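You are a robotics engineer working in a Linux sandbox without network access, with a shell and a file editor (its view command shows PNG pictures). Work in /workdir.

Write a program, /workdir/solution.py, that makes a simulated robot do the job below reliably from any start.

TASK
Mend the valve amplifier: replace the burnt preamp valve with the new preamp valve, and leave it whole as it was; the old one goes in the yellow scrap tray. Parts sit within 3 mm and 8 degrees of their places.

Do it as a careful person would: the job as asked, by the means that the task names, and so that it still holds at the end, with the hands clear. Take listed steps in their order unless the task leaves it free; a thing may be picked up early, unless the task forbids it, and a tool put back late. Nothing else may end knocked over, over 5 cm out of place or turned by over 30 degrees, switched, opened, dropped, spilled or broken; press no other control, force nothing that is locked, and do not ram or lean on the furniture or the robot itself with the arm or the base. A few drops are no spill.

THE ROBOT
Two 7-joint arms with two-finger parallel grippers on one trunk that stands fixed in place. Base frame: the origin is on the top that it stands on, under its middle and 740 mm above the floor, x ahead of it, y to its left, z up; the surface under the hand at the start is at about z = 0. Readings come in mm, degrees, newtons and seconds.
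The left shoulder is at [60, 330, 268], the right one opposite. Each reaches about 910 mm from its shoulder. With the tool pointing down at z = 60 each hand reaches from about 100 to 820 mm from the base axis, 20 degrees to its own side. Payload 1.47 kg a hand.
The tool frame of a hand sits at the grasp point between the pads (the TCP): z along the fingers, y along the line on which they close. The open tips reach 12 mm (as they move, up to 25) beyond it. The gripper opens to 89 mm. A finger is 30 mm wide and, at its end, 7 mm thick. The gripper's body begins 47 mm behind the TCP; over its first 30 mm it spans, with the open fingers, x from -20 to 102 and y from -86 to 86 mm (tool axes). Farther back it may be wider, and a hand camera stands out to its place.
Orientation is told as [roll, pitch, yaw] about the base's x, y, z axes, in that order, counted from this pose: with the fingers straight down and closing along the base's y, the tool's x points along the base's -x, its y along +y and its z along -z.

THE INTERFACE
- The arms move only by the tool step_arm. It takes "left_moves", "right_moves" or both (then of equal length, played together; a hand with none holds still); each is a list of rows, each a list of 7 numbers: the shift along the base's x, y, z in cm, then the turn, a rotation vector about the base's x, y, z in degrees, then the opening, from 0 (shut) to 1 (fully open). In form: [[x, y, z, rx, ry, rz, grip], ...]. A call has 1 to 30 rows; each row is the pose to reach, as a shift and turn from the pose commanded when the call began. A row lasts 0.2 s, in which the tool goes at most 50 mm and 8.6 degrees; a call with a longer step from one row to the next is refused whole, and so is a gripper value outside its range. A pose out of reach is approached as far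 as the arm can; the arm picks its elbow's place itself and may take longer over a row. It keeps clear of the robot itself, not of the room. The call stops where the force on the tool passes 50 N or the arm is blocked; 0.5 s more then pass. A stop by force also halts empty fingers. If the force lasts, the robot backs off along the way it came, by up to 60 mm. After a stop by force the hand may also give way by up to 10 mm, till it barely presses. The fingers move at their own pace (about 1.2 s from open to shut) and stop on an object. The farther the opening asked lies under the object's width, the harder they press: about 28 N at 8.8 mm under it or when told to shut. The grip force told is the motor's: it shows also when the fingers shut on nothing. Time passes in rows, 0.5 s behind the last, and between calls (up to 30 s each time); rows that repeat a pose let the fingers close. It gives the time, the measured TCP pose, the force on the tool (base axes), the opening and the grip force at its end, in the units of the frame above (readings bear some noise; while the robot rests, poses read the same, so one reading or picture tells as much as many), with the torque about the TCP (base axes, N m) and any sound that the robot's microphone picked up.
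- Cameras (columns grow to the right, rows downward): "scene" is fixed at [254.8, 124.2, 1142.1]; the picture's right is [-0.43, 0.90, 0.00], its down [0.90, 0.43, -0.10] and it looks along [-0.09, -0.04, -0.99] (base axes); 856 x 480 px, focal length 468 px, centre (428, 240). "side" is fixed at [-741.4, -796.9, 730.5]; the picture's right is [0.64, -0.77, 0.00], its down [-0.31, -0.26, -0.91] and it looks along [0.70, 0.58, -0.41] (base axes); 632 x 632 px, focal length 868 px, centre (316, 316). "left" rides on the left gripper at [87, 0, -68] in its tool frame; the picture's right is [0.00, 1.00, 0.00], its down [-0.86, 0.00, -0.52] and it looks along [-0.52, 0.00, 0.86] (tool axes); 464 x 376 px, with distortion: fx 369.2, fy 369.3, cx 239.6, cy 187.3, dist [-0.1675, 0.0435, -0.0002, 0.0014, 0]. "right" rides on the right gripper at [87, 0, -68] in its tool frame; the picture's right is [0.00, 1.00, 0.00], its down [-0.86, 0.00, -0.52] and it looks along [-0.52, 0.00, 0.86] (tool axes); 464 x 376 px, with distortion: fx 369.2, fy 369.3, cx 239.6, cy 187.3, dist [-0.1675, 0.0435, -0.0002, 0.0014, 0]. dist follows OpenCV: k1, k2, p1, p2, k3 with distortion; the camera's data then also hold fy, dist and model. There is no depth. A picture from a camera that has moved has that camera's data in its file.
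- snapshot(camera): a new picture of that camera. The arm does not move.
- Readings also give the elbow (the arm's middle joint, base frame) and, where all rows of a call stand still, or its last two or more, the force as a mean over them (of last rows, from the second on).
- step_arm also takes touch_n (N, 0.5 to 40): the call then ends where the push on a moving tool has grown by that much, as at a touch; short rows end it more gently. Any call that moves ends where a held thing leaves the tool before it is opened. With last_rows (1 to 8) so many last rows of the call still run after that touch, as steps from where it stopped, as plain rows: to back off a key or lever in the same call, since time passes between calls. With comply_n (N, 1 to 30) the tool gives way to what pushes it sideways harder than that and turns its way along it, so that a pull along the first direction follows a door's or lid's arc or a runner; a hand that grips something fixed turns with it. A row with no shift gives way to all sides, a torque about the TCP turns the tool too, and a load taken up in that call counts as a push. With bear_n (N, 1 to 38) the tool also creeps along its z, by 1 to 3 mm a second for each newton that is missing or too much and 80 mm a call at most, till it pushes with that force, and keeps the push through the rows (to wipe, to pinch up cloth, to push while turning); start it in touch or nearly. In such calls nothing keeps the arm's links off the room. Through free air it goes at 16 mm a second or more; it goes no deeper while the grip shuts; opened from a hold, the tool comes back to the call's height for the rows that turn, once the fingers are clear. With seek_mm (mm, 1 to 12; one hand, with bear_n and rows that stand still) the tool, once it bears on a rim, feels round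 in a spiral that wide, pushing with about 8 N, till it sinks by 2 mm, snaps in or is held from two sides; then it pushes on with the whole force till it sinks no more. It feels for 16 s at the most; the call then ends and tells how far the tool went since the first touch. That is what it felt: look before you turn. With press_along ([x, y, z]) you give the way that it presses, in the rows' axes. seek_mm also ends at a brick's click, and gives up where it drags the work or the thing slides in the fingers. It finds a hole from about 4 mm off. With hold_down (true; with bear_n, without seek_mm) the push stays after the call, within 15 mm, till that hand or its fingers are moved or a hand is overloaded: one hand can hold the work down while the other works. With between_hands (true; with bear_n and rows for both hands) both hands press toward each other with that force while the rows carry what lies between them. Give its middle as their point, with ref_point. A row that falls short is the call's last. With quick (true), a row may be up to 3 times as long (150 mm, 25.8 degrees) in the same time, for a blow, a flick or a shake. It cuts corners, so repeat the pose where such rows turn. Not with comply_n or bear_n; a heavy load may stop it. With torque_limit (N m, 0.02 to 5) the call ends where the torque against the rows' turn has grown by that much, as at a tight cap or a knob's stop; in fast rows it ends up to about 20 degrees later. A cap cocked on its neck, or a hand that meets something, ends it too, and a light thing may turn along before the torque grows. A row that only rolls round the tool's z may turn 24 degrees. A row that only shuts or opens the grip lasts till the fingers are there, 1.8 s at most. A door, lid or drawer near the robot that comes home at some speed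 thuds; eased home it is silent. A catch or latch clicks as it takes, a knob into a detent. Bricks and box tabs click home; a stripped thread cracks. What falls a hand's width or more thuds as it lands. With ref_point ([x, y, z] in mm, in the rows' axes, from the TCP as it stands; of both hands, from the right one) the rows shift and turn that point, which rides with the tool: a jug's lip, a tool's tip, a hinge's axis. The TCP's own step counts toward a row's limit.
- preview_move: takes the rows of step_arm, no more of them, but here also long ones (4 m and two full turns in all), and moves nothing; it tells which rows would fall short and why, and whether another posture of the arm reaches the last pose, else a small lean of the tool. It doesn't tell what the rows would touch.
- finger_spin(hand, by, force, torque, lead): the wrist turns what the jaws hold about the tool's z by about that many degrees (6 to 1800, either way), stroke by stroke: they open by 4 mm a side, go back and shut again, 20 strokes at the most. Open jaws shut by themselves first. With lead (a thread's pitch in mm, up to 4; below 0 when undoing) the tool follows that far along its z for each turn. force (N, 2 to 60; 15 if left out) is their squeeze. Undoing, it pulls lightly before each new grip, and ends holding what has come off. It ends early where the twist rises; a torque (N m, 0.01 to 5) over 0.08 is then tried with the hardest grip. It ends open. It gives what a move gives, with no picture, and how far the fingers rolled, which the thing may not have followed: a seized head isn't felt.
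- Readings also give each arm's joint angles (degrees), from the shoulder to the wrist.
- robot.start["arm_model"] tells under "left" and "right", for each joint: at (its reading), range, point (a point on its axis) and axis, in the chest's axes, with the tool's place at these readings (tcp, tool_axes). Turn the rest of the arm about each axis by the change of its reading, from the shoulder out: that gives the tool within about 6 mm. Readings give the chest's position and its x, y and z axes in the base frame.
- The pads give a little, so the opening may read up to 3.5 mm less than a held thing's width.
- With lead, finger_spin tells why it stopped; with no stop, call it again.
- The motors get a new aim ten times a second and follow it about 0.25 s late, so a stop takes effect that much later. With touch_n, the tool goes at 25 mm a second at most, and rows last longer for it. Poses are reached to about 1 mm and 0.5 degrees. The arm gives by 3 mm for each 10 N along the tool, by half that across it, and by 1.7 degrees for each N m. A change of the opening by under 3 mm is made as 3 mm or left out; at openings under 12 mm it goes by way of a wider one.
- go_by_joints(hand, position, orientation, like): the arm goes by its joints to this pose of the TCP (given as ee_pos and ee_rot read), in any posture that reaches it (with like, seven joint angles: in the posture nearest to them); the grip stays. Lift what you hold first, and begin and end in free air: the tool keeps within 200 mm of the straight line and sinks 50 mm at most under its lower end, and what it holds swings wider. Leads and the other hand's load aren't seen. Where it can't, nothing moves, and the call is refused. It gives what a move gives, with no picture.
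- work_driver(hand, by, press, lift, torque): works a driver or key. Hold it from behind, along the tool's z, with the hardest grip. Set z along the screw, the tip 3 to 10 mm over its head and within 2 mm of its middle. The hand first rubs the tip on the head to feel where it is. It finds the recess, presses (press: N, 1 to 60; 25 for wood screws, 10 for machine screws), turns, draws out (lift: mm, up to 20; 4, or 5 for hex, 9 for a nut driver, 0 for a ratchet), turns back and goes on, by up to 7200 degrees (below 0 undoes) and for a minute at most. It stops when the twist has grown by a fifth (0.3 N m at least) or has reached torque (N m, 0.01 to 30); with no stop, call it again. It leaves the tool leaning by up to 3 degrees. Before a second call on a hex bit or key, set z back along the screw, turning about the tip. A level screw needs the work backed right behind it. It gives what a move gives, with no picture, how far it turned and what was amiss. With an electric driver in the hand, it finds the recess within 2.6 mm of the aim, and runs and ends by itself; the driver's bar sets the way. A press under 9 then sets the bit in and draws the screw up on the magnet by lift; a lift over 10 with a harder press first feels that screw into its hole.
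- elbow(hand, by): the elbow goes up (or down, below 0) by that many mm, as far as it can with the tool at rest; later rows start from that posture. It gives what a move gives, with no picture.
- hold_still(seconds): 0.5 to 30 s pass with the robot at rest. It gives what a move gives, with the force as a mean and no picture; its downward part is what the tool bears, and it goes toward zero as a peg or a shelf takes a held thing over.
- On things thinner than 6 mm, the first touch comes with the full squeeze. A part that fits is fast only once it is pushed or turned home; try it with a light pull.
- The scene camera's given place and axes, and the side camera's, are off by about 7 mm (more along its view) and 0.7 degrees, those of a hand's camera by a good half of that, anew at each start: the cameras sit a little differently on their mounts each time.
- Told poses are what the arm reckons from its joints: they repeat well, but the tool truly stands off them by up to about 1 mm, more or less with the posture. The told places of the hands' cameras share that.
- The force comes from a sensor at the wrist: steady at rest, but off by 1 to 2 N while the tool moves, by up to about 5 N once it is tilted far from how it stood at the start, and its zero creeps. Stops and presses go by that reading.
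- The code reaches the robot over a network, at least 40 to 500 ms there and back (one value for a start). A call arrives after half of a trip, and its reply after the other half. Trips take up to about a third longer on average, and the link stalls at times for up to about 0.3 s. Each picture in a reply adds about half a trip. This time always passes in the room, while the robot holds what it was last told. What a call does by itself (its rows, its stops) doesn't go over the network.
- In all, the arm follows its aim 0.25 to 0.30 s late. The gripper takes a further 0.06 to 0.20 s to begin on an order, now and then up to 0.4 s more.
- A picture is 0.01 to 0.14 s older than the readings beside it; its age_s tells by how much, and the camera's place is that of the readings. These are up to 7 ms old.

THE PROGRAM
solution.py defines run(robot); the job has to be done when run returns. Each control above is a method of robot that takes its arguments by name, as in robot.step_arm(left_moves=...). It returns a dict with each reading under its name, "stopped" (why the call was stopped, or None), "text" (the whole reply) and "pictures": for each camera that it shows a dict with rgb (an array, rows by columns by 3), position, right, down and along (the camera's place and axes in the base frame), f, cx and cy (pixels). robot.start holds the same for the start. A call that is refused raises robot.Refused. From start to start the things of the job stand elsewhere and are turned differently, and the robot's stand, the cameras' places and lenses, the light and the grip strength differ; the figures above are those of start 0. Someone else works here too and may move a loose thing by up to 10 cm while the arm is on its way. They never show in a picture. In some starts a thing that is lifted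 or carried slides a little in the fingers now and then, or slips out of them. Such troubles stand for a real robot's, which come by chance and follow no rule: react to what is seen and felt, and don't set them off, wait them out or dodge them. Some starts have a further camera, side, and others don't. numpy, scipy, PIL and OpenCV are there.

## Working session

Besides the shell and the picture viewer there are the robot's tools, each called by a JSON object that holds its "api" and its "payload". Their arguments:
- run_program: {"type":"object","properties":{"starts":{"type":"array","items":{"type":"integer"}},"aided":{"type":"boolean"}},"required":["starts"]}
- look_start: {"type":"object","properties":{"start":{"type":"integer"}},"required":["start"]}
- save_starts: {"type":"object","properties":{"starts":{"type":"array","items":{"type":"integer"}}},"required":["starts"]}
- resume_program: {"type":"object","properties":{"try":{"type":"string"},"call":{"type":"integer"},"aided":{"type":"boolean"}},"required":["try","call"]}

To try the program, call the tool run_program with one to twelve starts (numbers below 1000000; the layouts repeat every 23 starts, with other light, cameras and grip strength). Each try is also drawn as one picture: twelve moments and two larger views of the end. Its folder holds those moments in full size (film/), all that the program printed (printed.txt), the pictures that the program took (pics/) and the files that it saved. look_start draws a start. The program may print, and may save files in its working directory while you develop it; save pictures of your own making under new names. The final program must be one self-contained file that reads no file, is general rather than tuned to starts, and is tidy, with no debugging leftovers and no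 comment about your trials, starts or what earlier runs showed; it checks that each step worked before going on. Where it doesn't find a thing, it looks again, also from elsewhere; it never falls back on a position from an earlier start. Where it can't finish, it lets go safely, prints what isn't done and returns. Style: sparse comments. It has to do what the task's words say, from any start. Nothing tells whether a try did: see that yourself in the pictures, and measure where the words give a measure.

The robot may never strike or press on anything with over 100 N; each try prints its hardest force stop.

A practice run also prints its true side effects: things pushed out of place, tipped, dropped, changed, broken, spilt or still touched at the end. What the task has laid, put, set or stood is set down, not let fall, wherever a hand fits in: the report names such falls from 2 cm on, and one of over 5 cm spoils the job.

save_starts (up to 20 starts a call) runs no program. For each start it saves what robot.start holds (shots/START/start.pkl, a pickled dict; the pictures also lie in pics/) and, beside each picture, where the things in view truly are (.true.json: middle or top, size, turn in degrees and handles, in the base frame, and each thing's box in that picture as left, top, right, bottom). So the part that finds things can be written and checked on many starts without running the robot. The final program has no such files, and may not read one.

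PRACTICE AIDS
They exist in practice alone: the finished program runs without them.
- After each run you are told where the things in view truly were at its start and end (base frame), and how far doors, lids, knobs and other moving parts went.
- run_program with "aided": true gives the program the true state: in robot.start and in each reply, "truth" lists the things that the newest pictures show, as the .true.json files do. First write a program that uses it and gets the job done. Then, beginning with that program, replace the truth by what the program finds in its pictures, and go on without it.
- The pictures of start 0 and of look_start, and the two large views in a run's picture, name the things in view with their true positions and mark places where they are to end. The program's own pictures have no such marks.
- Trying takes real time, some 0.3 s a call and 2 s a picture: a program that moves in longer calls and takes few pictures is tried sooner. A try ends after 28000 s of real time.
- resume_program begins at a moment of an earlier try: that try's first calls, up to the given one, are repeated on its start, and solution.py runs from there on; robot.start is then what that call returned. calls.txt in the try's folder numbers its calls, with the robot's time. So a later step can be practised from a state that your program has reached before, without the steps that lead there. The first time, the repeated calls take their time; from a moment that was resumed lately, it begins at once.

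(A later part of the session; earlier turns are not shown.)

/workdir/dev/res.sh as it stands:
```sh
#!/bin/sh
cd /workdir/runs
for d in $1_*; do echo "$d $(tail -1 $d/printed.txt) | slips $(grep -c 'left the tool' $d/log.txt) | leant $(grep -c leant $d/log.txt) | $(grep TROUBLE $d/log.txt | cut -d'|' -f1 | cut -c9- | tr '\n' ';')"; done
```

{"api": "run_program", "payload": {"starts": [247,248,249,250,251,252,253,254,255,256,257,259], "aided": true}}

```text
start 247: the program ran to its end; ended at 347 s after 185 calls; force stops 0; side effects: none; picture: runs/035_start247/film.png
truly, at the start (base frame, mm): new preamp valve middle [131.0, -238.0, 39.0], turned 111.0 degrees; power valve middle [135.0, 20.0, 100.0], turned -90.0 degrees; rectifier valve middle [135.0, -36.0, 96.0], turned -90.0 degrees; valve shield middle [135.0, 76.0, 89.0], turned -90.0 degrees; valve cage middle [135.0, 20.0, 115.0], turned -90.0 degrees; yellow scrap tray top [265.0, -332.0, 4.0], turned 90.0 degrees; amplifier leaflet middle [445.0, 134.0, 133.0], turned -94.0 degrees; blue mini plug middle [374.0, -328.0, 5.0], turned 90.0 degrees; valve amplifier middle [158.0, 20.0, 59.0], turned -90.0 degrees; blue mini plug middle [374.0, -292.0, 5.0], turned 90.0 degrees; blue harness lead middle [449.0, -310.0, 2.0]; blue mini plug middle [374.0, -258.0, 5.0], turned 90.0 degrees; yellow scrap tray middle [265.0, -332.0, 13.0], turned -90.0 degrees; blue mini plug middle [374.0, -152.0, 5.0], turned 90.0 degrees; blue mini plug middle [374.0, -222.0, 5.0], turned 90.0 degrees; blue harness lead middle [449.0, -240.0, 2.0]
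truly, at the end (base frame, mm): new preamp valve middle [135.0, 76.0, 89.0], turned -90.0 degrees; power valve middle [135.0, 20.0, 100.0], turned -90.0 degrees; rectifier valve middle [135.0, -36.0, 96.0], turned -90.0 degrees; valve shield middle [135.0, 76.0, 89.0], turned -90.0 degrees; valve cage middle [135.0, 20.0, 115.0], turned -90.0 degrees; burnt preamp valve middle [266.0, -331.0, 31.0], turned -88.0 degrees; yellow scrap tray top [265.0, -332.0, 4.0], turned 90.0 degrees; valve amplifier middle [158.0, 20.0, 59.0], turned -90.0 degrees; spare valve board middle [116.0, -203.0, 11.0], turned -80.0 degrees; amplifier leaflet middle [445.0, 134.0, 133.0], turned -94.0 degrees; blue mini plug middle [374.0, -152.0, 5.0], turned 90.0 degrees; blue mini plug middle [374.0, -188.0, 5.0], turned 90.0 degrees
The amplifier is mended.

start 248: the program ran to its end; ended at 348 s after 221 calls; force stops 0; side effects: none; picture: runs/035_start248/film.png
truly, at the start (base frame, mm): new preamp valve middle [35.0, -217.0, 10.0], turned 95.0 degrees; power valve middle [135.0, 20.0, 100.0], turned -90.0 degrees; rectifier valve middle [135.0, -36.0, 96.0], turned -90.0 degrees; valve shield middle [135.0, 76.0, 89.0], turned -90.0 degrees; valve cage middle [135.0, 20.0, 115.0], turned -90.0 degrees; yellow scrap tray top [265.0, -332.0, 4.0], turned 90.0 degrees; amplifier leaflet middle [447.0, 123.0, 133.0], turned -94.0 degrees; valve amplifier middle [158.0, 20.0, 59.0], turned -90.0 degrees; blue mini plug middle [374.0, -292.0, 5.0], turned 90.0 degrees; blue mini plug middle [374.0, -328.0, 5.0], turned 90.0 degrees; blue mini plug middle [374.0, -258.0, 5.0], turned 90.0 degrees; blue mini plug middle [374.0, -152.0, 5.0], turned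 90.0 degrees; blue mini plug middle [374.0, -222.0, 5.0], turned 90.0 degrees; yellow scrap tray middle [265.0, -332.0, 13.0], turned -90.0 degrees; blue harness lead middle [449.0, -309.0, 2.0]; blue mini plug middle [374.0, -188.0, 5.0], turned 90.0 degrees
truly, at the end (base frame, mm): new preamp valve middle [135.0, 76.0, 89.0], turned -89.0 degrees; power valve middle [135.0, 20.0, 100.0], turned -90.0 degrees; rectifier valve middle [135.0, -36.0, 96.0], turned -90.0 degrees; valve shield middle [135.0, 76.0, 89.0], turned -90.0 degrees; valve cage middle [135.0, 20.0, 115.0], turned -90.0 degrees; burnt preamp valve middle [265.0, -333.0, 31.0], turned -88.0 degrees; yellow scrap tray top [265.0, -332.0, 4.0], turned 90.0 degrees; valve amplifier middle [158.0, 20.0, 59.0], turned -90.0 degrees; spare valve board middle [126.0, -211.0, 11.0], turned -80.0 degrees; amplifier leaflet middle [447.0, 123.0, 133.0], turned -94.0 degrees; blue mini plug middle [374.0, -152.0, 5.0], turned 90.0 degrees; blue mini plug middle [374.0, -188.0, 5.0], turned 90.0 degrees
The amplifier is mended.

start 249: the program ran to its end; ended at 437 s after 231 calls; force stops 0; side effects: none; picture: runs/035_start249/film.png
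truly, at the start (base frame, mm): new preamp valve middle [195.0, -240.0, 10.0], turned 97.0 degrees; rectifier valve middle [135.0, -36.0, 96.0], turned -90.0 degrees; valve cage middle [135.0, 20.0, 115.0], turned -90.0 degrees; yellow scrap tray top [265.0, -332.0, 4.0], turned 90.0 degrees; amplifier leaflet middle [443.0, 84.0, 133.0], turned -87.0 degrees; blue mini plug middle [374.0, -328.0, 5.0], turned 90.0 degrees; blue mini plug middle [374.0, -292.0, 5.0], turned 90.0 degrees; yellow scrap tray middle [265.0, -332.0, 13.0], turned -90.0 degrees; blue mini plug middle [374.0, -258.0, 5.0], turned 90.0 degrees; valve amplifier middle [158.0, 20.0, 59.0], turned -90.0 degrees; blue mini plug middle [374.0, -222.0, 5.0], turned 90.0 degrees; blue harness lead middle [449.0, -309.0, 2.0]; blue mini plug middle [374.0, -152.0, 5.0], turned 90.0 degrees; blue mini plug middle [374.0, -188.0, 5.0], turned 90.0 degrees; blue harness lead middle [449.0, -239.0, 2.0]; blue harness lead middle [449.0, -169.0, 2.0]
truly, at the end (base frame, mm): new preamp valve middle [135.0, 76.0, 89.0], turned -91.0 degrees; rectifier valve middle [135.0, -36.0, 96.0], turned -90.0 degrees; valve cage middle [135.0, 20.0, 115.0], turned -90.0 degrees; burnt preamp valve middle [268.0, -332.0, 31.0], turned -73.0 degrees; yellow scrap tray top [265.0, -332.0, 4.0], turned 90.0 degrees; valve amplifier middle [158.0, 20.0, 59.0], turned -90.0 degrees; amplifier leaflet middle [443.0, 84.0, 133.0], turned -87.0 degrees; spare valve board middle [102.0, -213.0, 11.0], turned -91.0 degrees; blue mini plug middle [374.0, -188.0, 5.0], turned 90.0 degrees
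Trouble: the socket is out of reach.
The amplifier is mended.

start 250: the program ran to its end; ended at 475 s after 303 calls; force stops 0; side effects: none; picture: runs/035_start250/film.png
truly, at the start (base frame, mm): new preamp valve middle [108.0, -210.0, 27.0], turned 6.0 degrees; power valve middle [135.0, 70.0, 100.0], turned -90.0 degrees; rectifier valve middle [135.0, 14.0, 96.0], turned -90.0 degrees; valve shield middle [135.0, 126.0, 89.0], turned -90.0 degrees; valve cage middle [135.0, 70.0, 115.0], turned -90.0 degrees; yellow scrap tray top [265.0, -282.0, 4.0], turned 90.0 degrees; amplifier leaflet middle [444.0, 186.0, 133.0], turned -93.0 degrees; valve amplifier middle [158.0, 70.0, 59.0], turned -90.0 degrees; blue mini plug middle [374.0, -172.0, 5.0], turned 90.0 degrees; blue mini plug middle [374.0, -138.0, 5.0], turned 90.0 degrees; blue mini plug middle [374.0, -208.0, 5.0], turned 90.0 degrees; blue mini plug middle [374.0, -102.0, 5.0], turned 90.0 degrees; blue mini plug middle [374.0, -242.0, 5.0], turned 90.0 degrees; blue harness lead middle [449.0, -189.0, 2.0]; blue harness lead middle [449.0, -119.0, 2.0]
truly, at the end (base frame, mm): new preamp valve middle [135.0, 126.0, 89.0], turned -90.0 degrees; power valve middle [135.0, 70.0, 100.0], turned -90.0 degrees; rectifier valve middle [135.0, 14.0, 96.0], turned -90.0 degrees; valve shield middle [135.0, 126.0, 89.0], turned -91.0 degrees; valve cage middle [187.0, 436.0, 33.0], turned -88.0 degrees; burnt preamp valve middle [267.0, -283.0, 31.0], turned -77.0 degrees; yellow scrap tray top [265.0, -282.0, 4.0], turned 90.0 degrees
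Trouble: the arm was stopped on its way.
Trouble: the cage is not to be seen standing anywhere.
Trouble: the cage is not to be seen standing anywhere.
Trouble: the cage is not to be seen standing anywhere.
Not done: put the cage back.

start 251: the program ran to its end; ended at 295 s after 157 calls; force stops 0; side effects: none; picture: runs/035_start251/film.png
truly, at the start (base frame, mm): new preamp valve middle [146.0, -201.0, 39.0], turned 45.0 degrees; power valve middle [135.0, 20.0, 100.0], turned -90.0 degrees; rectifier valve middle [135.0, -36.0, 96.0], turned -90.0 degrees; valve shield middle [135.0, 76.0, 89.0], turned -90.0 degrees; valve cage middle [135.0, 20.0, 115.0], turned -90.0 degrees; yellow scrap tray top [265.0, -332.0, 4.0], turned 90.0 degrees; amplifier leaflet middle [464.0, 131.0, 133.0], turned -85.0 degrees; valve amplifier middle [158.0, 20.0, 59.0], turned -90.0 degrees; blue mini plug middle [374.0, -152.0, 5.0], turned 90.0 degrees; blue harness lead middle [449.0, -170.0, 2.0]; blue mini plug middle [374.0, -188.0, 5.0], turned 90.0 degrees; blue mini plug middle [374.0, -222.0, 5.0], turned 90.0 degrees; blue harness lead middle [449.0, -240.0, 2.0]; blue mini plug middle [374.0, -258.0, 5.0], turned 90.0 degrees; yellow scrap tray middle [265.0, -332.0, 13.0], turned -90.0 degrees; blue mini plug middle [374.0, -292.0, 5.0], turned 90.0 degrees
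truly, at the end (base frame, mm): new preamp valve middle [135.0, 76.0, 89.0], turned -89.0 degrees; power valve middle [135.0, 20.0, 100.0], turned -90.0 degrees; rectifier valve middle [135.0, -36.0, 96.0], turned -90.0 degrees; valve shield middle [135.0, 76.0, 89.0], turned -93.0 degrees; valve cage middle [135.0, 20.0, 115.0], turned -90.0 degrees; burnt preamp valve middle [268.0, -330.0, 31.0], turned -92.0 degrees; yellow scrap tray top [265.0, -332.0, 4.0], turned 90.0 degrees; valve amplifier middle [158.0, 20.0, 59.0], turned -90.0 degrees; spare valve board middle [110.0, -197.0, 11.0], turned -89.0 degrees; amplifier leaflet middle [464.0, 131.0, 133.0], turned -85.0 degrees; blue mini plug middle [374.0, -152.0, 5.0], turned 90.0 degrees; blue mini plug middle [374.0, -188.0, 5.0], turned 90.0 degrees
The amplifier is mended.

start 252: the program ran to its end; ended at 298 s after 182 calls; force stops 0; side effects: none; picture: runs/035_start252/film.png
truly, at the start (base frame, mm): new preamp valve middle [156.0, -260.0, 39.0], turned 83.0 degrees; valve cage middle [135.0, 20.0, 115.0], turned -90.0 degrees; yellow scrap tray top [265.0, -332.0, 4.0], turned 90.0 degrees; amplifier leaflet middle [459.0, 124.0, 133.0], turned -87.0 degrees; valve amplifier middle [158.0, 20.0, 59.0], turned -90.0 degrees; blue mini plug middle [374.0, -152.0, 5.0], turned 90.0 degrees; blue harness lead middle [449.0, -169.0, 2.0]; blue mini plug middle [374.0, -188.0, 5.0], turned 90.0 degrees; blue mini plug middle [374.0, -222.0, 5.0], turned 90.0 degrees; blue harness lead middle [449.0, -239.0, 2.0]; blue mini plug middle [374.0, -258.0, 5.0], turned 90.0 degrees; yellow scrap tray middle [265.0, -332.0, 13.0], turned -90.0 degrees; blue mini plug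 middle [374.0, -292.0, 5.0], turned 90.0 degrees
truly, at the end (base frame, mm): new preamp valve middle [135.0, 76.0, 89.0], turned -90.0 degrees; valve cage middle [135.0, 20.0, 115.0], turned -90.0 degrees; burnt preamp valve middle [268.0, -333.0, 31.0], turned -88.0 degrees; yellow scrap tray top [265.0, -332.0, 4.0], turned 90.0 degrees; valve amplifier middle [158.0, 20.0, 59.0], turned -90.0 degrees; spare valve board middle [130.0, -218.0, 11.0], turned -85.0 degrees; amplifier leaflet middle [459.0, 124.0, 133.0], turned -87.0 degrees; blue mini plug middle [374.0, -152.0, 5.0], turned 90.0 degrees; blue mini plug middle [374.0, -188.0, 5.0], turned 90.0 degrees
The amplifier is mended.

start 253: the program ran to its end; ended at 331 s after 184 calls; force stops 0; side effects: none; picture: runs/035_start253/film.png
truly, at the start (base frame, mm): new preamp valve middle [107.0, -235.0, 39.0], turned -140.0 degrees; valve cage middle [135.0, 20.0, 115.0], turned -90.0 degrees; yellow scrap tray top [265.0, -332.0, 4.0], turned 90.0 degrees; amplifier leaflet middle [458.0, 176.0, 133.0], turned -109.0 degrees; blue mini plug middle [374.0, -328.0, 5.0], turned 90.0 degrees; blue mini plug middle [374.0, -292.0, 5.0], turned 90.0 degrees; blue mini plug middle [374.0, -258.0, 5.0], turned 90.0 degrees; yellow scrap tray middle [265.0, -332.0, 13.0], turned -90.0 degrees; blue mini plug middle [374.0, -222.0, 5.0], turned 90.0 degrees; blue harness lead middle [449.0, -309.0, 2.0]; blue mini plug middle [374.0, -188.0, 5.0], turned 90.0 degrees; blue harness lead middle [449.0, -239.0, 2.0]; blue mini plug middle [374.0, -152.0, 5.0], turned 90.0 degrees; blue harness lead middle [449.0, -169.0, 2.0]
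truly, at the end (base frame, mm): new preamp valve middle [135.0, 76.0, 89.0], turned -91.0 degrees; valve cage middle [135.0, 20.0, 115.0], turned -90.0 degrees; burnt preamp valve middle [267.0, -333.0, 31.0], turned -89.0 degrees; yellow scrap tray top [265.0, -332.0, 4.0], turned 90.0 degrees; valve amplifier middle [158.0, 20.0, 59.0], turned -90.0 degrees; spare valve board middle [111.0, -202.0, 11.0], turned -77.0 degrees; amplifier leaflet middle [458.0, 176.0, 133.0], turned -109.0 degrees; blue mini plug middle [374.0, -152.0, 5.0], turned 90.0 degrees; blue mini plug middle [374.0, -188.0, 5.0], turned 90.0 degrees
The amplifier is mended.

start 254: the program ran to its end; ended at 257 s after 156 calls; force stops 0; side effects: none; picture: runs/035_start254/film.png
truly, at the start (base frame, mm): new preamp valve middle [131.0, -202.0, 39.0], turned -113.0 degrees; power valve middle [135.0, 20.0, 100.0], turned -90.0 degrees; rectifier valve middle [135.0, -36.0, 96.0], turned -90.0 degrees; valve shield middle [135.0, 76.0, 89.0], turned -90.0 degrees; valve cage middle [135.0, 20.0, 115.0], turned -90.0 degrees; yellow scrap tray top [265.0, -332.0, 4.0], turned 90.0 degrees; amplifier leaflet middle [460.0, 141.0, 133.0], turned -88.0 degrees; blue mini plug middle [374.0, -292.0, 5.0], turned 90.0 degrees; blue mini plug middle [374.0, -328.0, 5.0], turned 90.0 degrees; blue mini plug middle [374.0, -258.0, 5.0], turned 90.0 degrees; blue mini plug middle [374.0, -222.0, 5.0], turned 90.0 degrees; yellow scrap tray middle [265.0, -332.0, 13.0], turned -90.0 degrees; blue harness lead middle [449.0, -309.0, 2.0]; blue mini plug middle [374.0, -188.0, 5.0], turned 90.0 degrees; blue harness lead middle [449.0, -239.0, 2.0]; blue mini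 plug middle [374.0, -152.0, 5.0], turned 90.0 degrees
truly, at the end (base frame, mm): new preamp valve middle [135.0, 76.0, 89.0], turned -89.0 degrees; power valve middle [135.0, 20.0, 100.0], turned -90.0 degrees; rectifier valve middle [135.0, -36.0, 96.0], turned -90.0 degrees; valve shield middle [135.0, 76.0, 89.0], turned -90.0 degrees; valve cage middle [135.0, 20.0, 115.0], turned -90.0 degrees; burnt preamp valve middle [267.0, -333.0, 31.0], turned -88.0 degrees; yellow scrap tray top [265.0, -332.0, 4.0], turned 90.0 degrees; valve amplifier middle [158.0, 20.0, 59.0], turned -90.0 degrees; spare valve board middle [88.0, -197.0, 11.0], turned -93.0 degrees; amplifier leaflet middle [460.0, 141.0, 133.0], turned -88.0 degrees; blue mini plug middle [374.0, -152.0, 5.0], turned 90.0 degrees; blue mini plug middle [374.0, -188.0, 5.0], turned 90.0 degrees
The amplifier is mended.

start 255: the program ran to its end; ended at 317 s after 185 calls; force stops 0; side effects: none; picture: runs/035_start255/film.png
truly, at the start (base frame, mm): new preamp valve middle [115.0, -221.0, 39.0], turned 76.0 degrees; valve cage middle [135.0, 70.0, 115.0], turned -90.0 degrees; yellow scrap tray top [265.0, -282.0, 4.0], turned 90.0 degrees; amplifier leaflet middle [466.0, 230.0, 133.0], turned -84.0 degrees; valve amplifier middle [158.0, 70.0, 59.0], turned -90.0 degrees; blue mini plug middle [374.0, -102.0, 5.0], turned 90.0 degrees; blue mini plug middle [374.0, -172.0, 5.0], turned 90.0 degrees; blue mini plug middle [374.0, -138.0, 5.0], turned 90.0 degrees; blue mini plug middle [374.0, -208.0, 5.0], turned 90.0 degrees; blue mini plug middle [374.0, -242.0, 5.0], turned 90.0 degrees
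truly, at the end (base frame, mm): new preamp valve middle [135.0, 126.0, 89.0], turned -89.0 degrees; valve cage middle [135.0, 70.0, 115.0], turned -90.0 degrees; burnt preamp valve middle [268.0, -283.0, 31.0], turned -92.0 degrees; yellow scrap tray top [265.0, -282.0, 4.0], turned 90.0 degrees; valve amplifier middle [158.0, 70.0, 59.0], turned -90.0 degrees; spare valve board middle [127.0, -186.0, 11.0], turned -105.0 degrees; blue mini plug middle [374.0, -102.0, 5.0], turned 90.0 degrees; amplifier leaflet middle [466.0, 230.0, 133.0], turned -84.0 degrees; blue mini plug middle [374.0, -138.0, 5.0], turned 90.0 degrees
The amplifier is mended.

start 256: the program ran to its end; ended at 529 s after 302 calls; force stops 0; side effects: none; picture: runs/035_start256/film.png
truly, at the start (base frame, mm): new preamp valve middle [148.0, -101.0, 27.0], turned -39.0 degrees; valve cage middle [135.0, 70.0, 115.0], turned -90.0 degrees; yellow scrap tray top [265.0, -282.0, 4.0], turned 90.0 degrees; amplifier leaflet middle [450.0, 165.0, 133.0], turned -97.0 degrees; valve amplifier middle [158.0, 70.0, 59.0], turned -90.0 degrees; blue mini plug middle [374.0, -102.0, 5.0], turned 90.0 degrees; blue mini plug middle [374.0, -138.0, 5.0], turned 90.0 degrees; blue mini plug middle [374.0, -172.0, 5.0], turned 90.0 degrees; blue harness lead middle [449.0, -119.0, 2.0]; blue mini plug middle [374.0, -208.0, 5.0], turned 90.0 degrees; blue harness lead middle [449.0, -189.0, 2.0]
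truly, at the end (base frame, mm): new preamp valve middle [136.0, 126.0, 89.0], turned -90.0 degrees; valve cage middle [135.0, 70.0, 115.0], turned -90.0 degrees; burnt preamp valve middle [267.0, -281.0, 31.0], turned -89.0 degrees; yellow scrap tray top [265.0, -282.0, 4.0], turned 90.0 degrees; valve amplifier middle [158.0, 70.0, 59.0], turned -90.0 degrees; spare valve board middle [92.0, -160.0, 11.0], turned -92.0 degrees; amplifier leaflet middle [450.0, 165.0, 133.0], turned -97.0 degrees; blue mini plug middle [374.0, -102.0, 5.0], turned 90.0 degrees; blue mini plug middle [374.0, -138.0, 5.0], turned 90.0 degrees
Trouble: the arm was stopped on its way.
The amplifier is mended.

start 257: the program ran to its end; ended at 253 s after 154 calls; force stops 0; side effects: none; picture: runs/035_start257/film.png
truly, at the start (base frame, mm): new preamp valve middle [142.0, -214.0, 27.0], turned 44.0 degrees; power valve middle [135.0, 70.0, 100.0], turned -90.0 degrees; rectifier valve middle [135.0, 14.0, 96.0], turned -90.0 degrees; valve shield middle [135.0, 126.0, 89.0], turned -90.0 degrees; valve cage middle [135.0, 70.0, 115.0], turned -90.0 degrees; yellow scrap tray top [265.0, -282.0, 4.0], turned 90.0 degrees; amplifier leaflet middle [453.0, 154.0, 133.0], turned -87.0 degrees; valve amplifier middle [158.0, 70.0, 59.0], turned -90.0 degrees; blue mini plug middle [374.0, -172.0, 5.0], turned 90.0 degrees; blue mini plug middle [374.0, -138.0, 5.0], turned 90.0 degrees; blue mini plug middle [374.0, -208.0, 5.0], turned 90.0 degrees; blue mini plug middle [374.0, -102.0, 5.0], turned 90.0 degrees; blue mini plug middle [374.0, -242.0, 5.0], turned 90.0 degrees; blue harness lead middle [449.0, -189.0, 2.0]; blue harness lead middle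 [449.0, -119.0, 2.0]; blue mini plug middle [374.0, -278.0, 5.0], turned 90.0 degrees
truly, at the end (base frame, mm): new preamp valve middle [135.0, 126.0, 89.0], turned -90.0 degrees; power valve middle [135.0, 70.0, 100.0], turned -90.0 degrees; rectifier valve middle [135.0, 14.0, 96.0], turned -90.0 degrees; valve shield middle [135.0, 126.0, 89.0], turned -93.0 degrees; valve cage middle [135.0, 70.0, 115.0], turned -90.0 degrees; burnt preamp valve middle [267.0, -282.0, 31.0], turned -73.0 degrees; yellow scrap tray top [265.0, -282.0, 4.0], turned 90.0 degrees; valve amplifier middle [158.0, 70.0, 59.0], turned -90.0 degrees; spare valve board middle [90.0, -156.0, 11.0], turned -84.0 degrees; amplifier leaflet middle [453.0, 154.0, 133.0], turned -87.0 degrees; blue mini plug middle [374.0, -102.0, 5.0], turned 90.0 degrees; blue mini plug middle [374.0, -138.0, 5.0], turned 90.0 degrees
The amplifier is mended.

start 259: the program ran to its end; ended at 246 s after 154 calls; force stops 0; side effects: none; picture: runs/035_start259/film.png
truly, at the start (base frame, mm): new preamp valve middle [83.0, -166.0, 39.0], turned -61.0 degrees; valve cage middle [135.0, 70.0, 115.0], turned -90.0 degrees; yellow scrap tray top [265.0, -282.0, 4.0], turned 90.0 degrees; amplifier leaflet middle [457.0, 176.0, 133.0], turned -93.0 degrees; blue mini plug middle [374.0, -172.0, 5.0], turned 90.0 degrees; blue mini plug middle [374.0, -138.0, 5.0], turned 90.0 degrees; blue mini plug middle [374.0, -208.0, 5.0], turned 90.0 degrees; blue mini plug middle [374.0, -102.0, 5.0], turned 90.0 degrees; blue mini plug middle [374.0, -242.0, 5.0], turned 90.0 degrees; blue harness lead middle [449.0, -189.0, 2.0]; blue harness lead middle [449.0, -119.0, 2.0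]; valve amplifier middle [158.0, 70.0, 59.0], turned -90.0 degrees; blue mini plug middle [374.0, -278.0, 5.0], turned 90.0 degrees; blue harness lead middle [449.0, -259.0, 2.0]; yellow scrap tray middle [265.0, -282.0, 13.0], turned -90.0 degrees
truly, at the end (base frame, mm): new preamp valve middle [135.0, 126.0, 89.0], turned -89.0 degrees; valve cage middle [135.0, 70.0, 115.0], turned -90.0 degrees; burnt preamp valve middle [267.0, -282.0, 31.0], turned -88.0 degrees; yellow scrap tray top [265.0, -282.0, 4.0], turned 90.0 degrees; valve amplifier middle [158.0, 70.0, 59.0], turned -90.0 degrees; spare valve board middle [110.0, -146.0, 11.0], turned -102.0 degrees; amplifier leaflet middle [457.0, 176.0, 133.0], turned -93.0 degrees; blue mini plug middle [374.0, -102.0, 5.0], turned 90.0 degrees; blue mini plug middle [374.0, -138.0, 5.0], turned 90.0 degrees
The amplifier is mended.
```

```bash
cd /workdir/dev; ./res.sh 035; cd ../runs/035_start250; grep -n -B6 -A30 'TROUBLE the arm' log.txt | cut -c1-260 | head -70; ls | tail -30
```

```text
035_start247 The amplifier is mended. | slips 0 | leant 0 | 
035_start248 The amplifier is mended. | slips 0 | leant 0 | 
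035_start249 The amplifier is mended. | slips 0 | leant 0 | the socket is out of reach ;
035_start250 Not done: put the cage back. | slips 1 | leant 0 | the arm was stopped on its way ;the cage is not to be seen standing anywhere ;the cage is not to be seen standing anywhere ;the cage is not to be seen standing anywhere ;
035_start251 The amplifier is mended. | slips 0 | leant 0 | 
035_start252 The amplifier is mended. | slips 0 | leant 0 | 
035_start253 The amplifier is mended. | slips 0 | leant 0 | 
035_start254 The amplifier is mended. | slips 0 | leant 0 | 
035_start255 The amplifier is mended. | slips 0 | leant 0 | 
035_start256 The amplifier is mended. | slips 1 | leant 0 | the arm was stopped on its way ;
035_start257 The amplifier is mended. | slips 0 | leant 0 | 
035_start259 The amplifier is mended. | slips 0 | leant 0 | 
199-180 step l t 302.2 [254.5, 531.1, 115.7] [0.0, 0.2, 90.0] F [-0.2, 1.1, 0.6] M [-0.16, -0.03, 0.01] w 29.5 J [-25, -30, -22, 163, -15, 46, -124] {'touch_n': 4} 
200-181 step l t 303.7 [254.4, 531.1, 115.7] [-0.1, 0.2, 90.0] F [-0.5, 0.8, 0.4] M [0.09, -0.08, 0.0] w 12.1 J [-25, -30, -22, 163, -15, 46, -124]  
201-182 snap cage_grip
202-refit cage 1 [-0.09 -0.05  0.    0.   -0.    0.06] 0.58 | T [255.0, 531.0, 55.0] -90.0 0
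203-183 step l t 306.5 [254.4, 531.2, 142.2] [0.0, 0.2, 90.0] F [0.0, 0.7, -2.4] M [-0.12, 0.01, 0.02] w 12.1 J [-25, -34, -21, 160, -14, 52, -124]  
204-185 step l t 309.0 [253.6, 359.2, 222.1] [-0.2, -0.2, 90.0] F [-0.3, 0.4, 0.5] M [-0.07, -0.04, 0.0] w 0.0 J [-11, -61, 2, 161, 2, 79, -100]  ['stopped in row 6 (left hand): the held thing left the tool; the commanded pose is now the measured one']
205:TROUBLE the arm was stopped on its way | T [187.0, 436.0, 33.0] -88.0 90
206-186 step l t 310.5 [254.0, 358.9, 260.5] [-0.2, -0.1, 90.0] F [0.0, 1.1, 0.5] M [-0.16, 0.0, 0.01] w 0.0 J [-11, -60, 1, 155, 1, 85, -100]  
207-188 step l t 313.2 [217.7, 319.1, 404.3] [-0.1, 0.0, 44.8] F [-0.5, 1.0, 0.7] M [-0.16, -0.07, 0.01] w 0.0 J [6, -57, 0, 129, 0, 108, -129]  
208-189 snap cage_far
209-191 step l t 316.9 [309.2, 267.4, 378.7] [-0.5, -0.4, 120.0] F [-0.5, 1.3, 0.2] M [-0.19, -0.05, 0.0] w 0.0 J [-21, -45, 20, 126, 13, 97, -64]  
210-192 snap cage_far
211-194 step l t 322.4 [278.7, 463.4, 378.3] [-0.1, -0.2, -105.0] F [-0.3, 0.7, 0.5] M [-0.11, -0.04, 0.0] w 0.0 J [-71, -47, 22, 126, 16, 98, 21]  
212-195 snap cage_far
213-refit cage 3 [ 1.34 11.05  0.    0.    0.    6.38] 0.11 | T [187.0, 436.0, 33.0] -88.0 90
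214-refit cage 3 [ 0.96  0.01  0.   -0.   -0.   -6.58] 0.1 | T [187.0, 436.0, 33.0] -88.0 90
215-197 step l t 326.7 [221.7, 254.6, 403.7] [-0.1, -0.2, -60.3] F [-0.3, 1.1, 0.4] M [-0.16, -0.04, 0.01] w 0.0 J [-77, -79, 21, 122, 29, 132, 66]  
216-198 snap cage_far
217-200 step l t 330.8 [341.6, 265.7, 377.9] [-0.2, -0.3, -150.1] F [-0.5, 1.3, 0.2] M [-0.2, -0.06, 0.0] w 0.0 J [-57, -53, 37, 120, 29, 104, 4]  
218-201 snap cage_far
219-202 elbo l t 332.6 [341.7, 265.8, 377.8] [-0.2, -0.3, -150.0] F [-0.2, 0.9, 0.4] M [-0.12, -0.04, 0.0] w 0.0 J [-14, -37, 17, 123, 10, 93, 30] {'by': 120} ['left hand out of reach, approached as far as the arm can: row 1']
220-204 step l t 337.3 [252.6, 102.9, 378.6] [-0.4, -0.4, 90.3] F [-0.3, 0.9, 0.5] M [-0.14, -0.03, 0.0] w 0.0 J [26, -35, 15, 122, 8, 92, -50]  
221-205 snap cage_far
222-refit cage 3 [-2.1   6.77 -0.    0.    0.    4.27] 0.15 | T [187.0, 436.0, 33.0] -88.0 90
223-refit cage 3 [ 2.53  4.3  -0.    0.    0.   -4.43] 0.09 | T [187.0, 436.0, 33.0] -88.0 90
224-207 step l t 342.9 [567.7, 422.8, 378.0] [0.0, -0.2, -179.9] F [-0.5, 1.2, 0.2] M [-0.18, -0.07, 0.01] w 0.0 J [-3, 9, -7, 81, 1, 89, -11]  
225-208 snap cage_far
226-210 step l t 347.3 [430.0, 522.8, 378.9] [-0.2, -0.3, -75.0] F [-0.4, 1.2, 0.2] M [-0.17, -0.06, 0.0] w 0.0 J [-12, -11, -13, 103, -2, 87, 79]  
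227-211 snap cage_far
228-213 step l t 350.1 [336.5, 370.3, 378.0] [0.0, -0.3, -35.2] F [-0.2, 0.6, 0.4] M [-0.09, -0.02, 0.0] w 0.0 J [-15, -37, 4, 125, 3, 92, 132]  
229-214 snap cage_far
230-refit cage 3 [-1.19 12.56 -0.   -0.   -0.   -7.85] 0.14 | T [187.0, 436.0, 33.0] -88.0 90
231-refit cage 3 [-4.570e+00 -1.742e+01  1.000e-02  0.000e+00 -0.000e+00  1.110e+00] 0.16 | T [187.0, 436.0, 33.0] -88.0 90
232-216 step l t 355.5 [-27.3, 464.6, 404.2] [-0.2, -0.1, 35.1] F [-0.3, 0.9, 0.4] M [-0.14, -0.04, 0.01] w 0.0 J [-54, -68, -19, 126, -21, 119, 142]  
233-217 snap cage_far
234-219 step l t 359.7 [-15.2, 512.2, 378.3] [-0.2, -0.4, -60.0] F [-0.6, 1.1, 0.4] M [-0.16, -0.08, 0.01] w 0.0 J [-13, -80, -25, 126, -32, 128, 79]  
235-220 snap cage_far
v208_cage_far.png
v211_cage_far.png
v214_cage_far.png
v217_cage_far.png
v220_cage_far.png
v223_cage_far.png
v228_cage_far.png
v231_cage_far.png
v234_cage_far.png
v237_cage_far.png
v240_cage_far.png
v243_cage_far.png
v246_cage_far.png
v250_cage_far.png
v254_cage_far.png
v257_cage_far.png
v260_cage_far.png
v263_cage_far.png
v267_cage_far.png
v270_cage_far.png
v274_cage_far.png
v277_cage_far.png
v280_cage_far.png
v283_cage_far.png
v286_cage_far.png
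v289_cage_far.png
v292_cage_far.png
v295_cage_far.png
v298_cage_far.png
v301_cage_far.png
```

View /workdir/runs/035_start250/film.png

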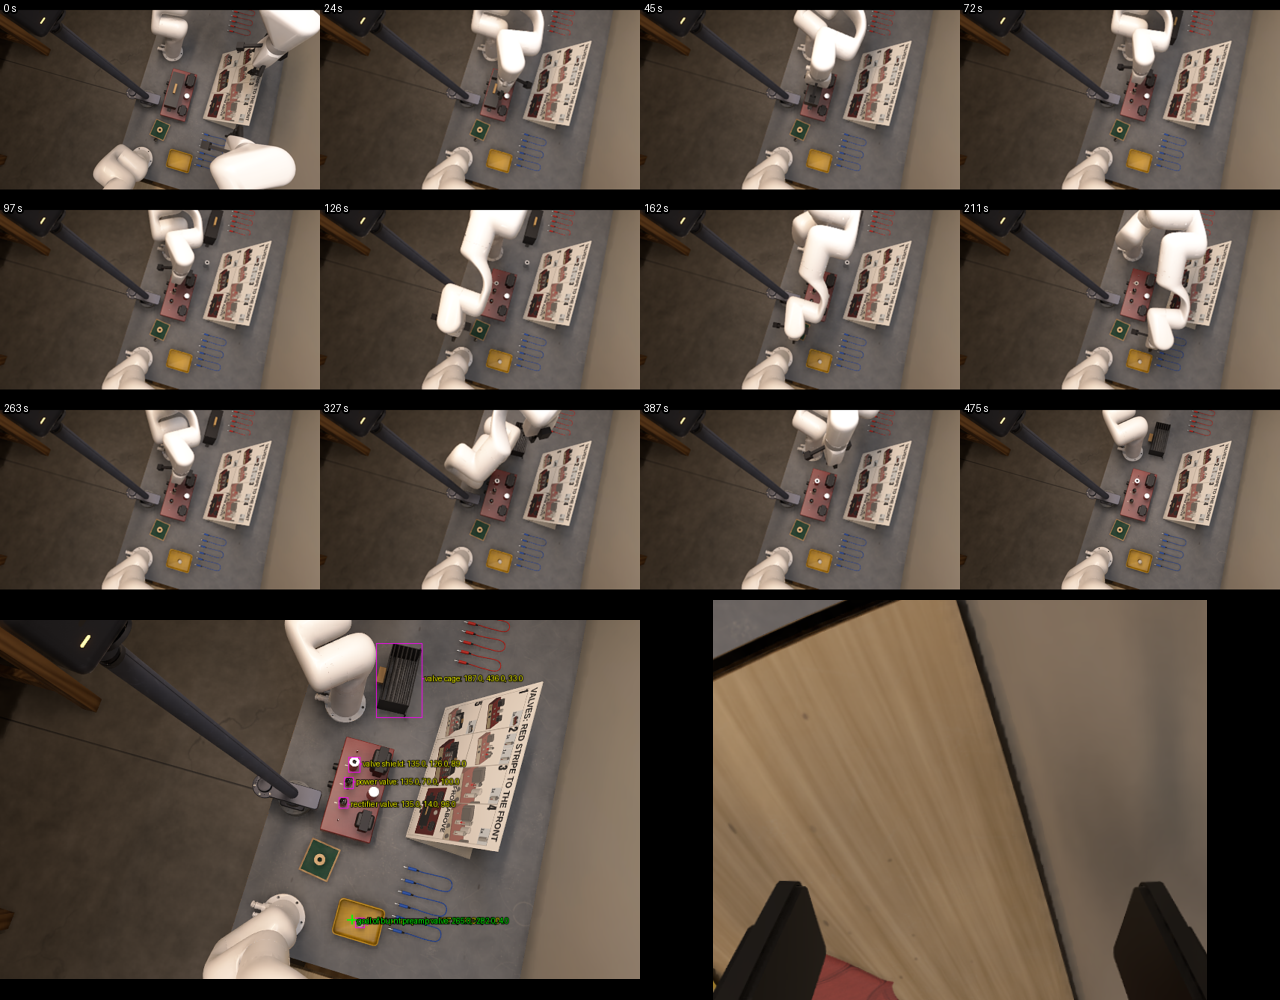

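```bash
cd /workdir/runs; grep -n -B8 -A14 'TROUBLE' 035_start249/log.txt | cut -c1-250; echo; grep -n -B4 -A3 'TROUBLE' 035_start256/log.txt | cut -c1-250
```

```text
135-135 step l t 263.7 [165.8, 651.4, 48.4] [0.0, -0.2, 54.3] F [0.1, -0.2, 0.1] M [0.03, 0.02, 0.01] w 20.9 J [-73, -3, 1, 156, 0, 27, 162]  
136-136 snap new_valve_grip
137-stripe [0.87] 6 | T [165.0, 651.0, 27.0] -16.0 0
138-refit new valve 1 [ 0.78  0.    0.   -0.   -0.    1.7 ] 0.78 | T [165.0, 651.0, 27.0] -16.0 0
139-137 step l t 266.9 [165.8, 651.1, 74.3] [0.0, -0.2, 54.3] F [0.3, -0.1, -0.2] M [0.03, 0.04, 0.0] w 20.9 J [-73, -8, 1, 155, 0, 32, 162]  
140-138 preview_move REFUSED -401.3011544776793 is not a number from -400 to 400
141-139 preview_move REFUSED -421.2415848441946 is not a number from -400 to 400
142-140 preview_move REFUSED -403.7937082963762 is not a number from -400 to 400
143:TROUBLE the socket is out of reach | T [165.0, 650.0, 53.0] -16.0 0
144-141 step l t 272.3 [165.6, 650.9, 174.3] [0.1, 0.1, 54.3] F [0.2, 0.0, 0.1] M [0.01, 0.04, 0.01] w 20.9 J [-76, -21, 4, 147, 1, 54, 161]  
145-143 step l t 278.9 [323.5, 42.5, 123.9] [-0.1, -0.2, -49.0] F [0.1, 0.2, 0.0] M [-0.02, 0.01, 0.01] w 20.9 J [-22, -17, 69, 141, 22, 46, 161]  
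146-144 step l t 281.8 [287.9, -198.5, 74.5] [-0.2, 0.0, -89.9] F [0.4, 0.0, 0.0] M [0.01, 0.06, 0.01] w 20.9 J [-74, -41, 132, 99, 36, 55, 134]  
147-145 step l t 284.9 [287.7, -198.4, 48.5] [-0.2, 0.0, -89.9] F [0.4, 0.0, 0.8] M [0.0, 0.04, 0.01] w 20.9 J [-75, -43, 135, 100, 37, 52, 133] {'touch_n': 2} ["stopped in row 11 (left hand): the force on the tool changed by as much as was asked; th
148-146 step l t 286.4 [287.7, -198.3, 48.5] [-0.2, 0.0, -89.9] F [0.0, 0.0, 0.3] M [-0.01, 0.0, 0.01] w 34.3 J [-75, -43, 135, 100, 37, 52, 133]  
149-147 step l t 288.3 [287.2, -198.9, 90.7] [-0.2, 0.0, -90.0] F [0.0, 0.0, 0.2] M [-0.01, -0.01, 0.0] w 34.3 J [-73, -40, 131, 99, 35, 57, 134]  
150-148 step l t 289.8 [287.3, -198.9, 90.4] [-0.2, 0.0, -89.9] F [0.1, 0.0, -0.1] M [-0.01, 0.01, 0.0] w 50.4 J [-73, -40, 131, 99, 35, 57, 134]  
151-149 elbo l t 291.4 [287.5, -198.5, 90.4] [-0.1, 0.0, -90.0] F [0.4, -0.1, 0.2] M [0.01, 0.05, 0.0] w 50.4 J [-98, -30, 162, 101, 11, 50, 149] {'by': 120} ['left hand out of reach, approached as far as the arm can: row 1']
152-151 step l t 293.8 [227.9, -170.4, 141.0] [0.1, -0.1, -110.1] F [0.0, 0.2, 0.3] M [-0.02, -0.01, 0.0] w 50.4 J [-81, -18, 150, 111, 11, 53, 133]  
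153-152 snap new_valve_near
154-153 elbo l t 295.5 [228.2, -170.6, 141.1] [0.1, -0.1, -110.0] F [0.2, 0.1, 0.0] M [-0.01, 0.03, 0.0] w 50.4 J [-81, -18, 150, 111, 11, 53, 133] {'by': 120} ['left hand out of reach, approached as far as the arm can: row 1']
155-155 step l t 298.2 [305.7, -181.6, 141.1] [0.0, -0.1, -150.1] F [0.1, -0.3, 0.2] M [0.05, 0.01, 0.01] w 50.4 J [-90, -26, 150, 100, 15, 57, 84]  
156-156 snap new_valve_near
157-157 elbo l t 300.2 [305.6, -181.8, 141.4] [0.0, -0.1, -150.1] F [0.1, -0.2, 0.2] M [0.03, 0.02, -0.01] w 50.4 J [-103, -24, 165, 100, 7, 56, 89] {'by': 120} ['left hand out of reach, approached as far as the arm can: row 1']

163-148 snap shield_grip
164-refit shield 1 [-0.08  0.07 -0.    0.   -0.   -0.  ] 0.81 | T [274.0, 294.0, 29.0] -8.0 0
165-149 step l t 260.9 [273.1, 293.9, 75.6] [0.2, -0.1, 89.8] F [0.4, 0.6, 0.2] M [-0.08, 0.07, -0.01] w 25.7 J [19, -39, -14, 177, -14, 42, -71]  
166-151 step l t 263.3 [234.1, 245.9, 147.6] [-0.1, -0.1, 64.4] F [0.2, 0.4, 0.3] M [-0.05, 0.02, -0.01] w 0.0 J [34, -60, -9, 173, -8, 67, -82]  ['stopped in row 6 (left hand): the held thing left the tool; the commanded pose is now the measured one
167:TROUBLE the arm was stopped on its way | T [259.0, 312.0, 13.0] -2.0 90
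168-152 step l t 266.2 [234.0, 245.9, 248.0] [0.0, 0.0, 64.5] F [0.2, 0.2, -0.2] M [-0.03, 0.03, -0.02] w 0.0 J [36, -61, -7, 157, -6, 84, -82]  
169-153 step l t 268.2 [234.0, 246.1, 247.7] [0.0, 0.0, 64.5] F [0.6, 0.5, -0.3] M [-0.06, 0.08, -0.02] w 56.4 J [36, -61, -7, 157, -6, 84, -82]  
170-155 step l t 270.9 [200.8, 240.3, 281.7] [0.3, 0.1, 15.1] F [0.2, 0.4, 0.0] M [-0.05, 0.04, -0.01] w 56.4 J [54, -67, -11, 152, -10, 94, -115]  
```

```bash
cd /workdir/runs; for d in 02[3-9]_* 03*; do [ -f $d/log.txt ] || continue; grep -B3 -A1 'left the tool' $d/log.txt | grep -q . && echo "$d: $(grep -A1 'left the tool' $d/log.txt | sed -e 's/.*step l t [0-9.]* \(\[[^]]*\]\).*/at \1/' -e 's/TROUBLE.*| T/T/' | grep -v '^--' | cut -c1-60| tr '\n' ' ') :: $(tail -1 $d/printed.txt | cut -c1-40)"; done; cat ../dev/hook_drop.py
```

```text
024_start27: at [134.9, 70.4, 264.0] T [135.0, 70.0, 116.0] -90.0 0 at [267.2, 518.7, 189.3] T [269.0, 519.0, 55.0] -91.0 0  :: The amplifier is mended.
025_start42: at [287.7, 492.1, 189.3] T [288.0, 485.0, 55.0] -90.0 0 at [245.1, 355.1, 234.7] T [262.0, 405.0, 55.0] -90.0 0  :: The amplifier is mended.
026_start46: at [135.4, 19.9, 228.5] T [135.0, 20.0, 116.0] -90.0 0  :: The amplifier is mended.
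026_start54: at [271.1, 441.1, 191.2] T [258.0, 390.0, 55.0] -90.0 0  :: The amplifier is mended.
027_start78: at [241.5, 199.6, 148.0] T [274.0, 199.0, 14.0] 25.0 89  :: Not done: put the shield back, put the c
027_start82: at [255.0, 531.6, 163.8] T [254.0, 531.0, 55.0] -90.0 0  :: The amplifier is mended.
030_start0: at [207.3, 230.2, 251.2] T [233.0, 309.0, 55.0] -89.0 0 at [233.2, 308.6, 162.3] T [229.0, 309.0, 55.0] -89.0 0  :: The amplifier is mended.
030_start4: at [135.6, 125.5, 151.4] at [135.7, 125.5, 151.1]  :: Not done: put the burnt valve in the scr
030_start8: at [291.9, 477.6, 190.3] T [267.0, 408.0, 55.0] -89.0 0 at [173.3, -57.3, 214.3] TROUBLE the arm was stopped on its way  :: Not done: put the burnt valve in the scr
031_start200: at [135.1, 19.6, 275.8] T [135.0, 20.0, 116.0] -90.0 0 at [232.7, 283.7, 247.2] T [259.0, 383.0, 55.0] -90.0 0  :: The amplifier is mended.
031_start202: at [291.0, 489.6, 164.3] T [290.0, 489.0, 55.0] -90.0 0 at [290.6, 488.2, 215.7] T [198.0, 487.0, 35.0] -89.0 93  :: Not done: put the cage back.
031_start203: at [135.5, 19.7, 223.8] T [135.0, 20.0, 115.0] -90.0 0 at [290.8, 488.3, 151.6] T [291.0, 489.0, 55.0] -90.0 0  :: The amplifier is mended.
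031_start207: at [286.1, 238.1, 96.8] T [283.0, 265.0, 13.0] -34.0 90  :: The amplifier is mended.
031_start210: at [254.5, 531.4, 142.2] T [256.0, 531.0, 55.0] -90.0 0  :: The amplifier is mended.
033_start233: at [257.5, 526.0, 141.6] T [259.0, 533.0, 55.0] -89.0 0  :: The amplifier is mended.
033_start234: at [135.2, 70.0, 222.5] T [135.0, 70.0, 116.0] -90.0 0  :: The amplifier is mended.
034_start244: at [135.5, 20.2, 227.6] T [135.0, 20.0, 116.0] -90.0 0  :: The amplifier is mended.
034_start258: at [249.7, 362.8, 182.7] T [281.0, 452.0, 55.0] -90.0 0  :: The amplifier is mended.
035_start250: at [253.6, 359.2, 222.1] T [187.0, 436.0, 33.0] -88.0 90  :: Not done: put the cage back.
035_start256: at [234.1, 245.9, 147.6] T [259.0, 312.0, 13.0] -2.0 90  :: The amplifier is mended.

MODE='rod'
def hook(job):
    rng=np.random.default_rng(int(job.robot.start['pictures']['left']['rgb'].sum()))
    spy=job.robot; real=spy.__getattr__('step_arm')
    if MODE=='cage': plan=[['cage',0,int(rng.integers(19,29))]]
    else: plan=[[n,int(rng.integers(0,2)) if n=='shield' else 0,int(rng.integers(6,34))] for n in rng.choice(['shield','burnt valve','new valve'],2,replace=False)]
    log('PLAN',plan); st=dict(last=None,count={})
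    def step(**kw):
        part=job.held; rows=kw['left_moves']
        if part is not st['last'] and part: st['count'][part.name]=st['count'].get(part.name,-1)+1
        st['last']=part
        for pl in plan:
            if part and pl[0]==part.name and st['count'][part.name]>=pl[1] and len(kw)==1 and rows[0][6]==0 and len(rows)>2:
                if pl[2]>=len(rows): pl[2]-=len(rows); continue
                k=pl[2]; plan.remove(pl)
                rows=rows[:k]+[r[:6]+[(part.span+12)/OPEN] for r in (rows+rows[-1:]*2)[k:k+2]]
                real(left_moves=rows); o=real(left_moves=[[0,0,0,0,0,0,0]]); log('DROP',part.name,o['left_ee_pos'])
                return dict(o,stopped='left the tool')
        return real(**kw)
    spy.step_arm=step
    if MODE=='cage':
        def stop():
            raise SystemExit
        job.take_shield_off=job.scrap_old_valve=job.fit_new_valve=job.put_shield_on=job.put_cage_on=lambda:None
```

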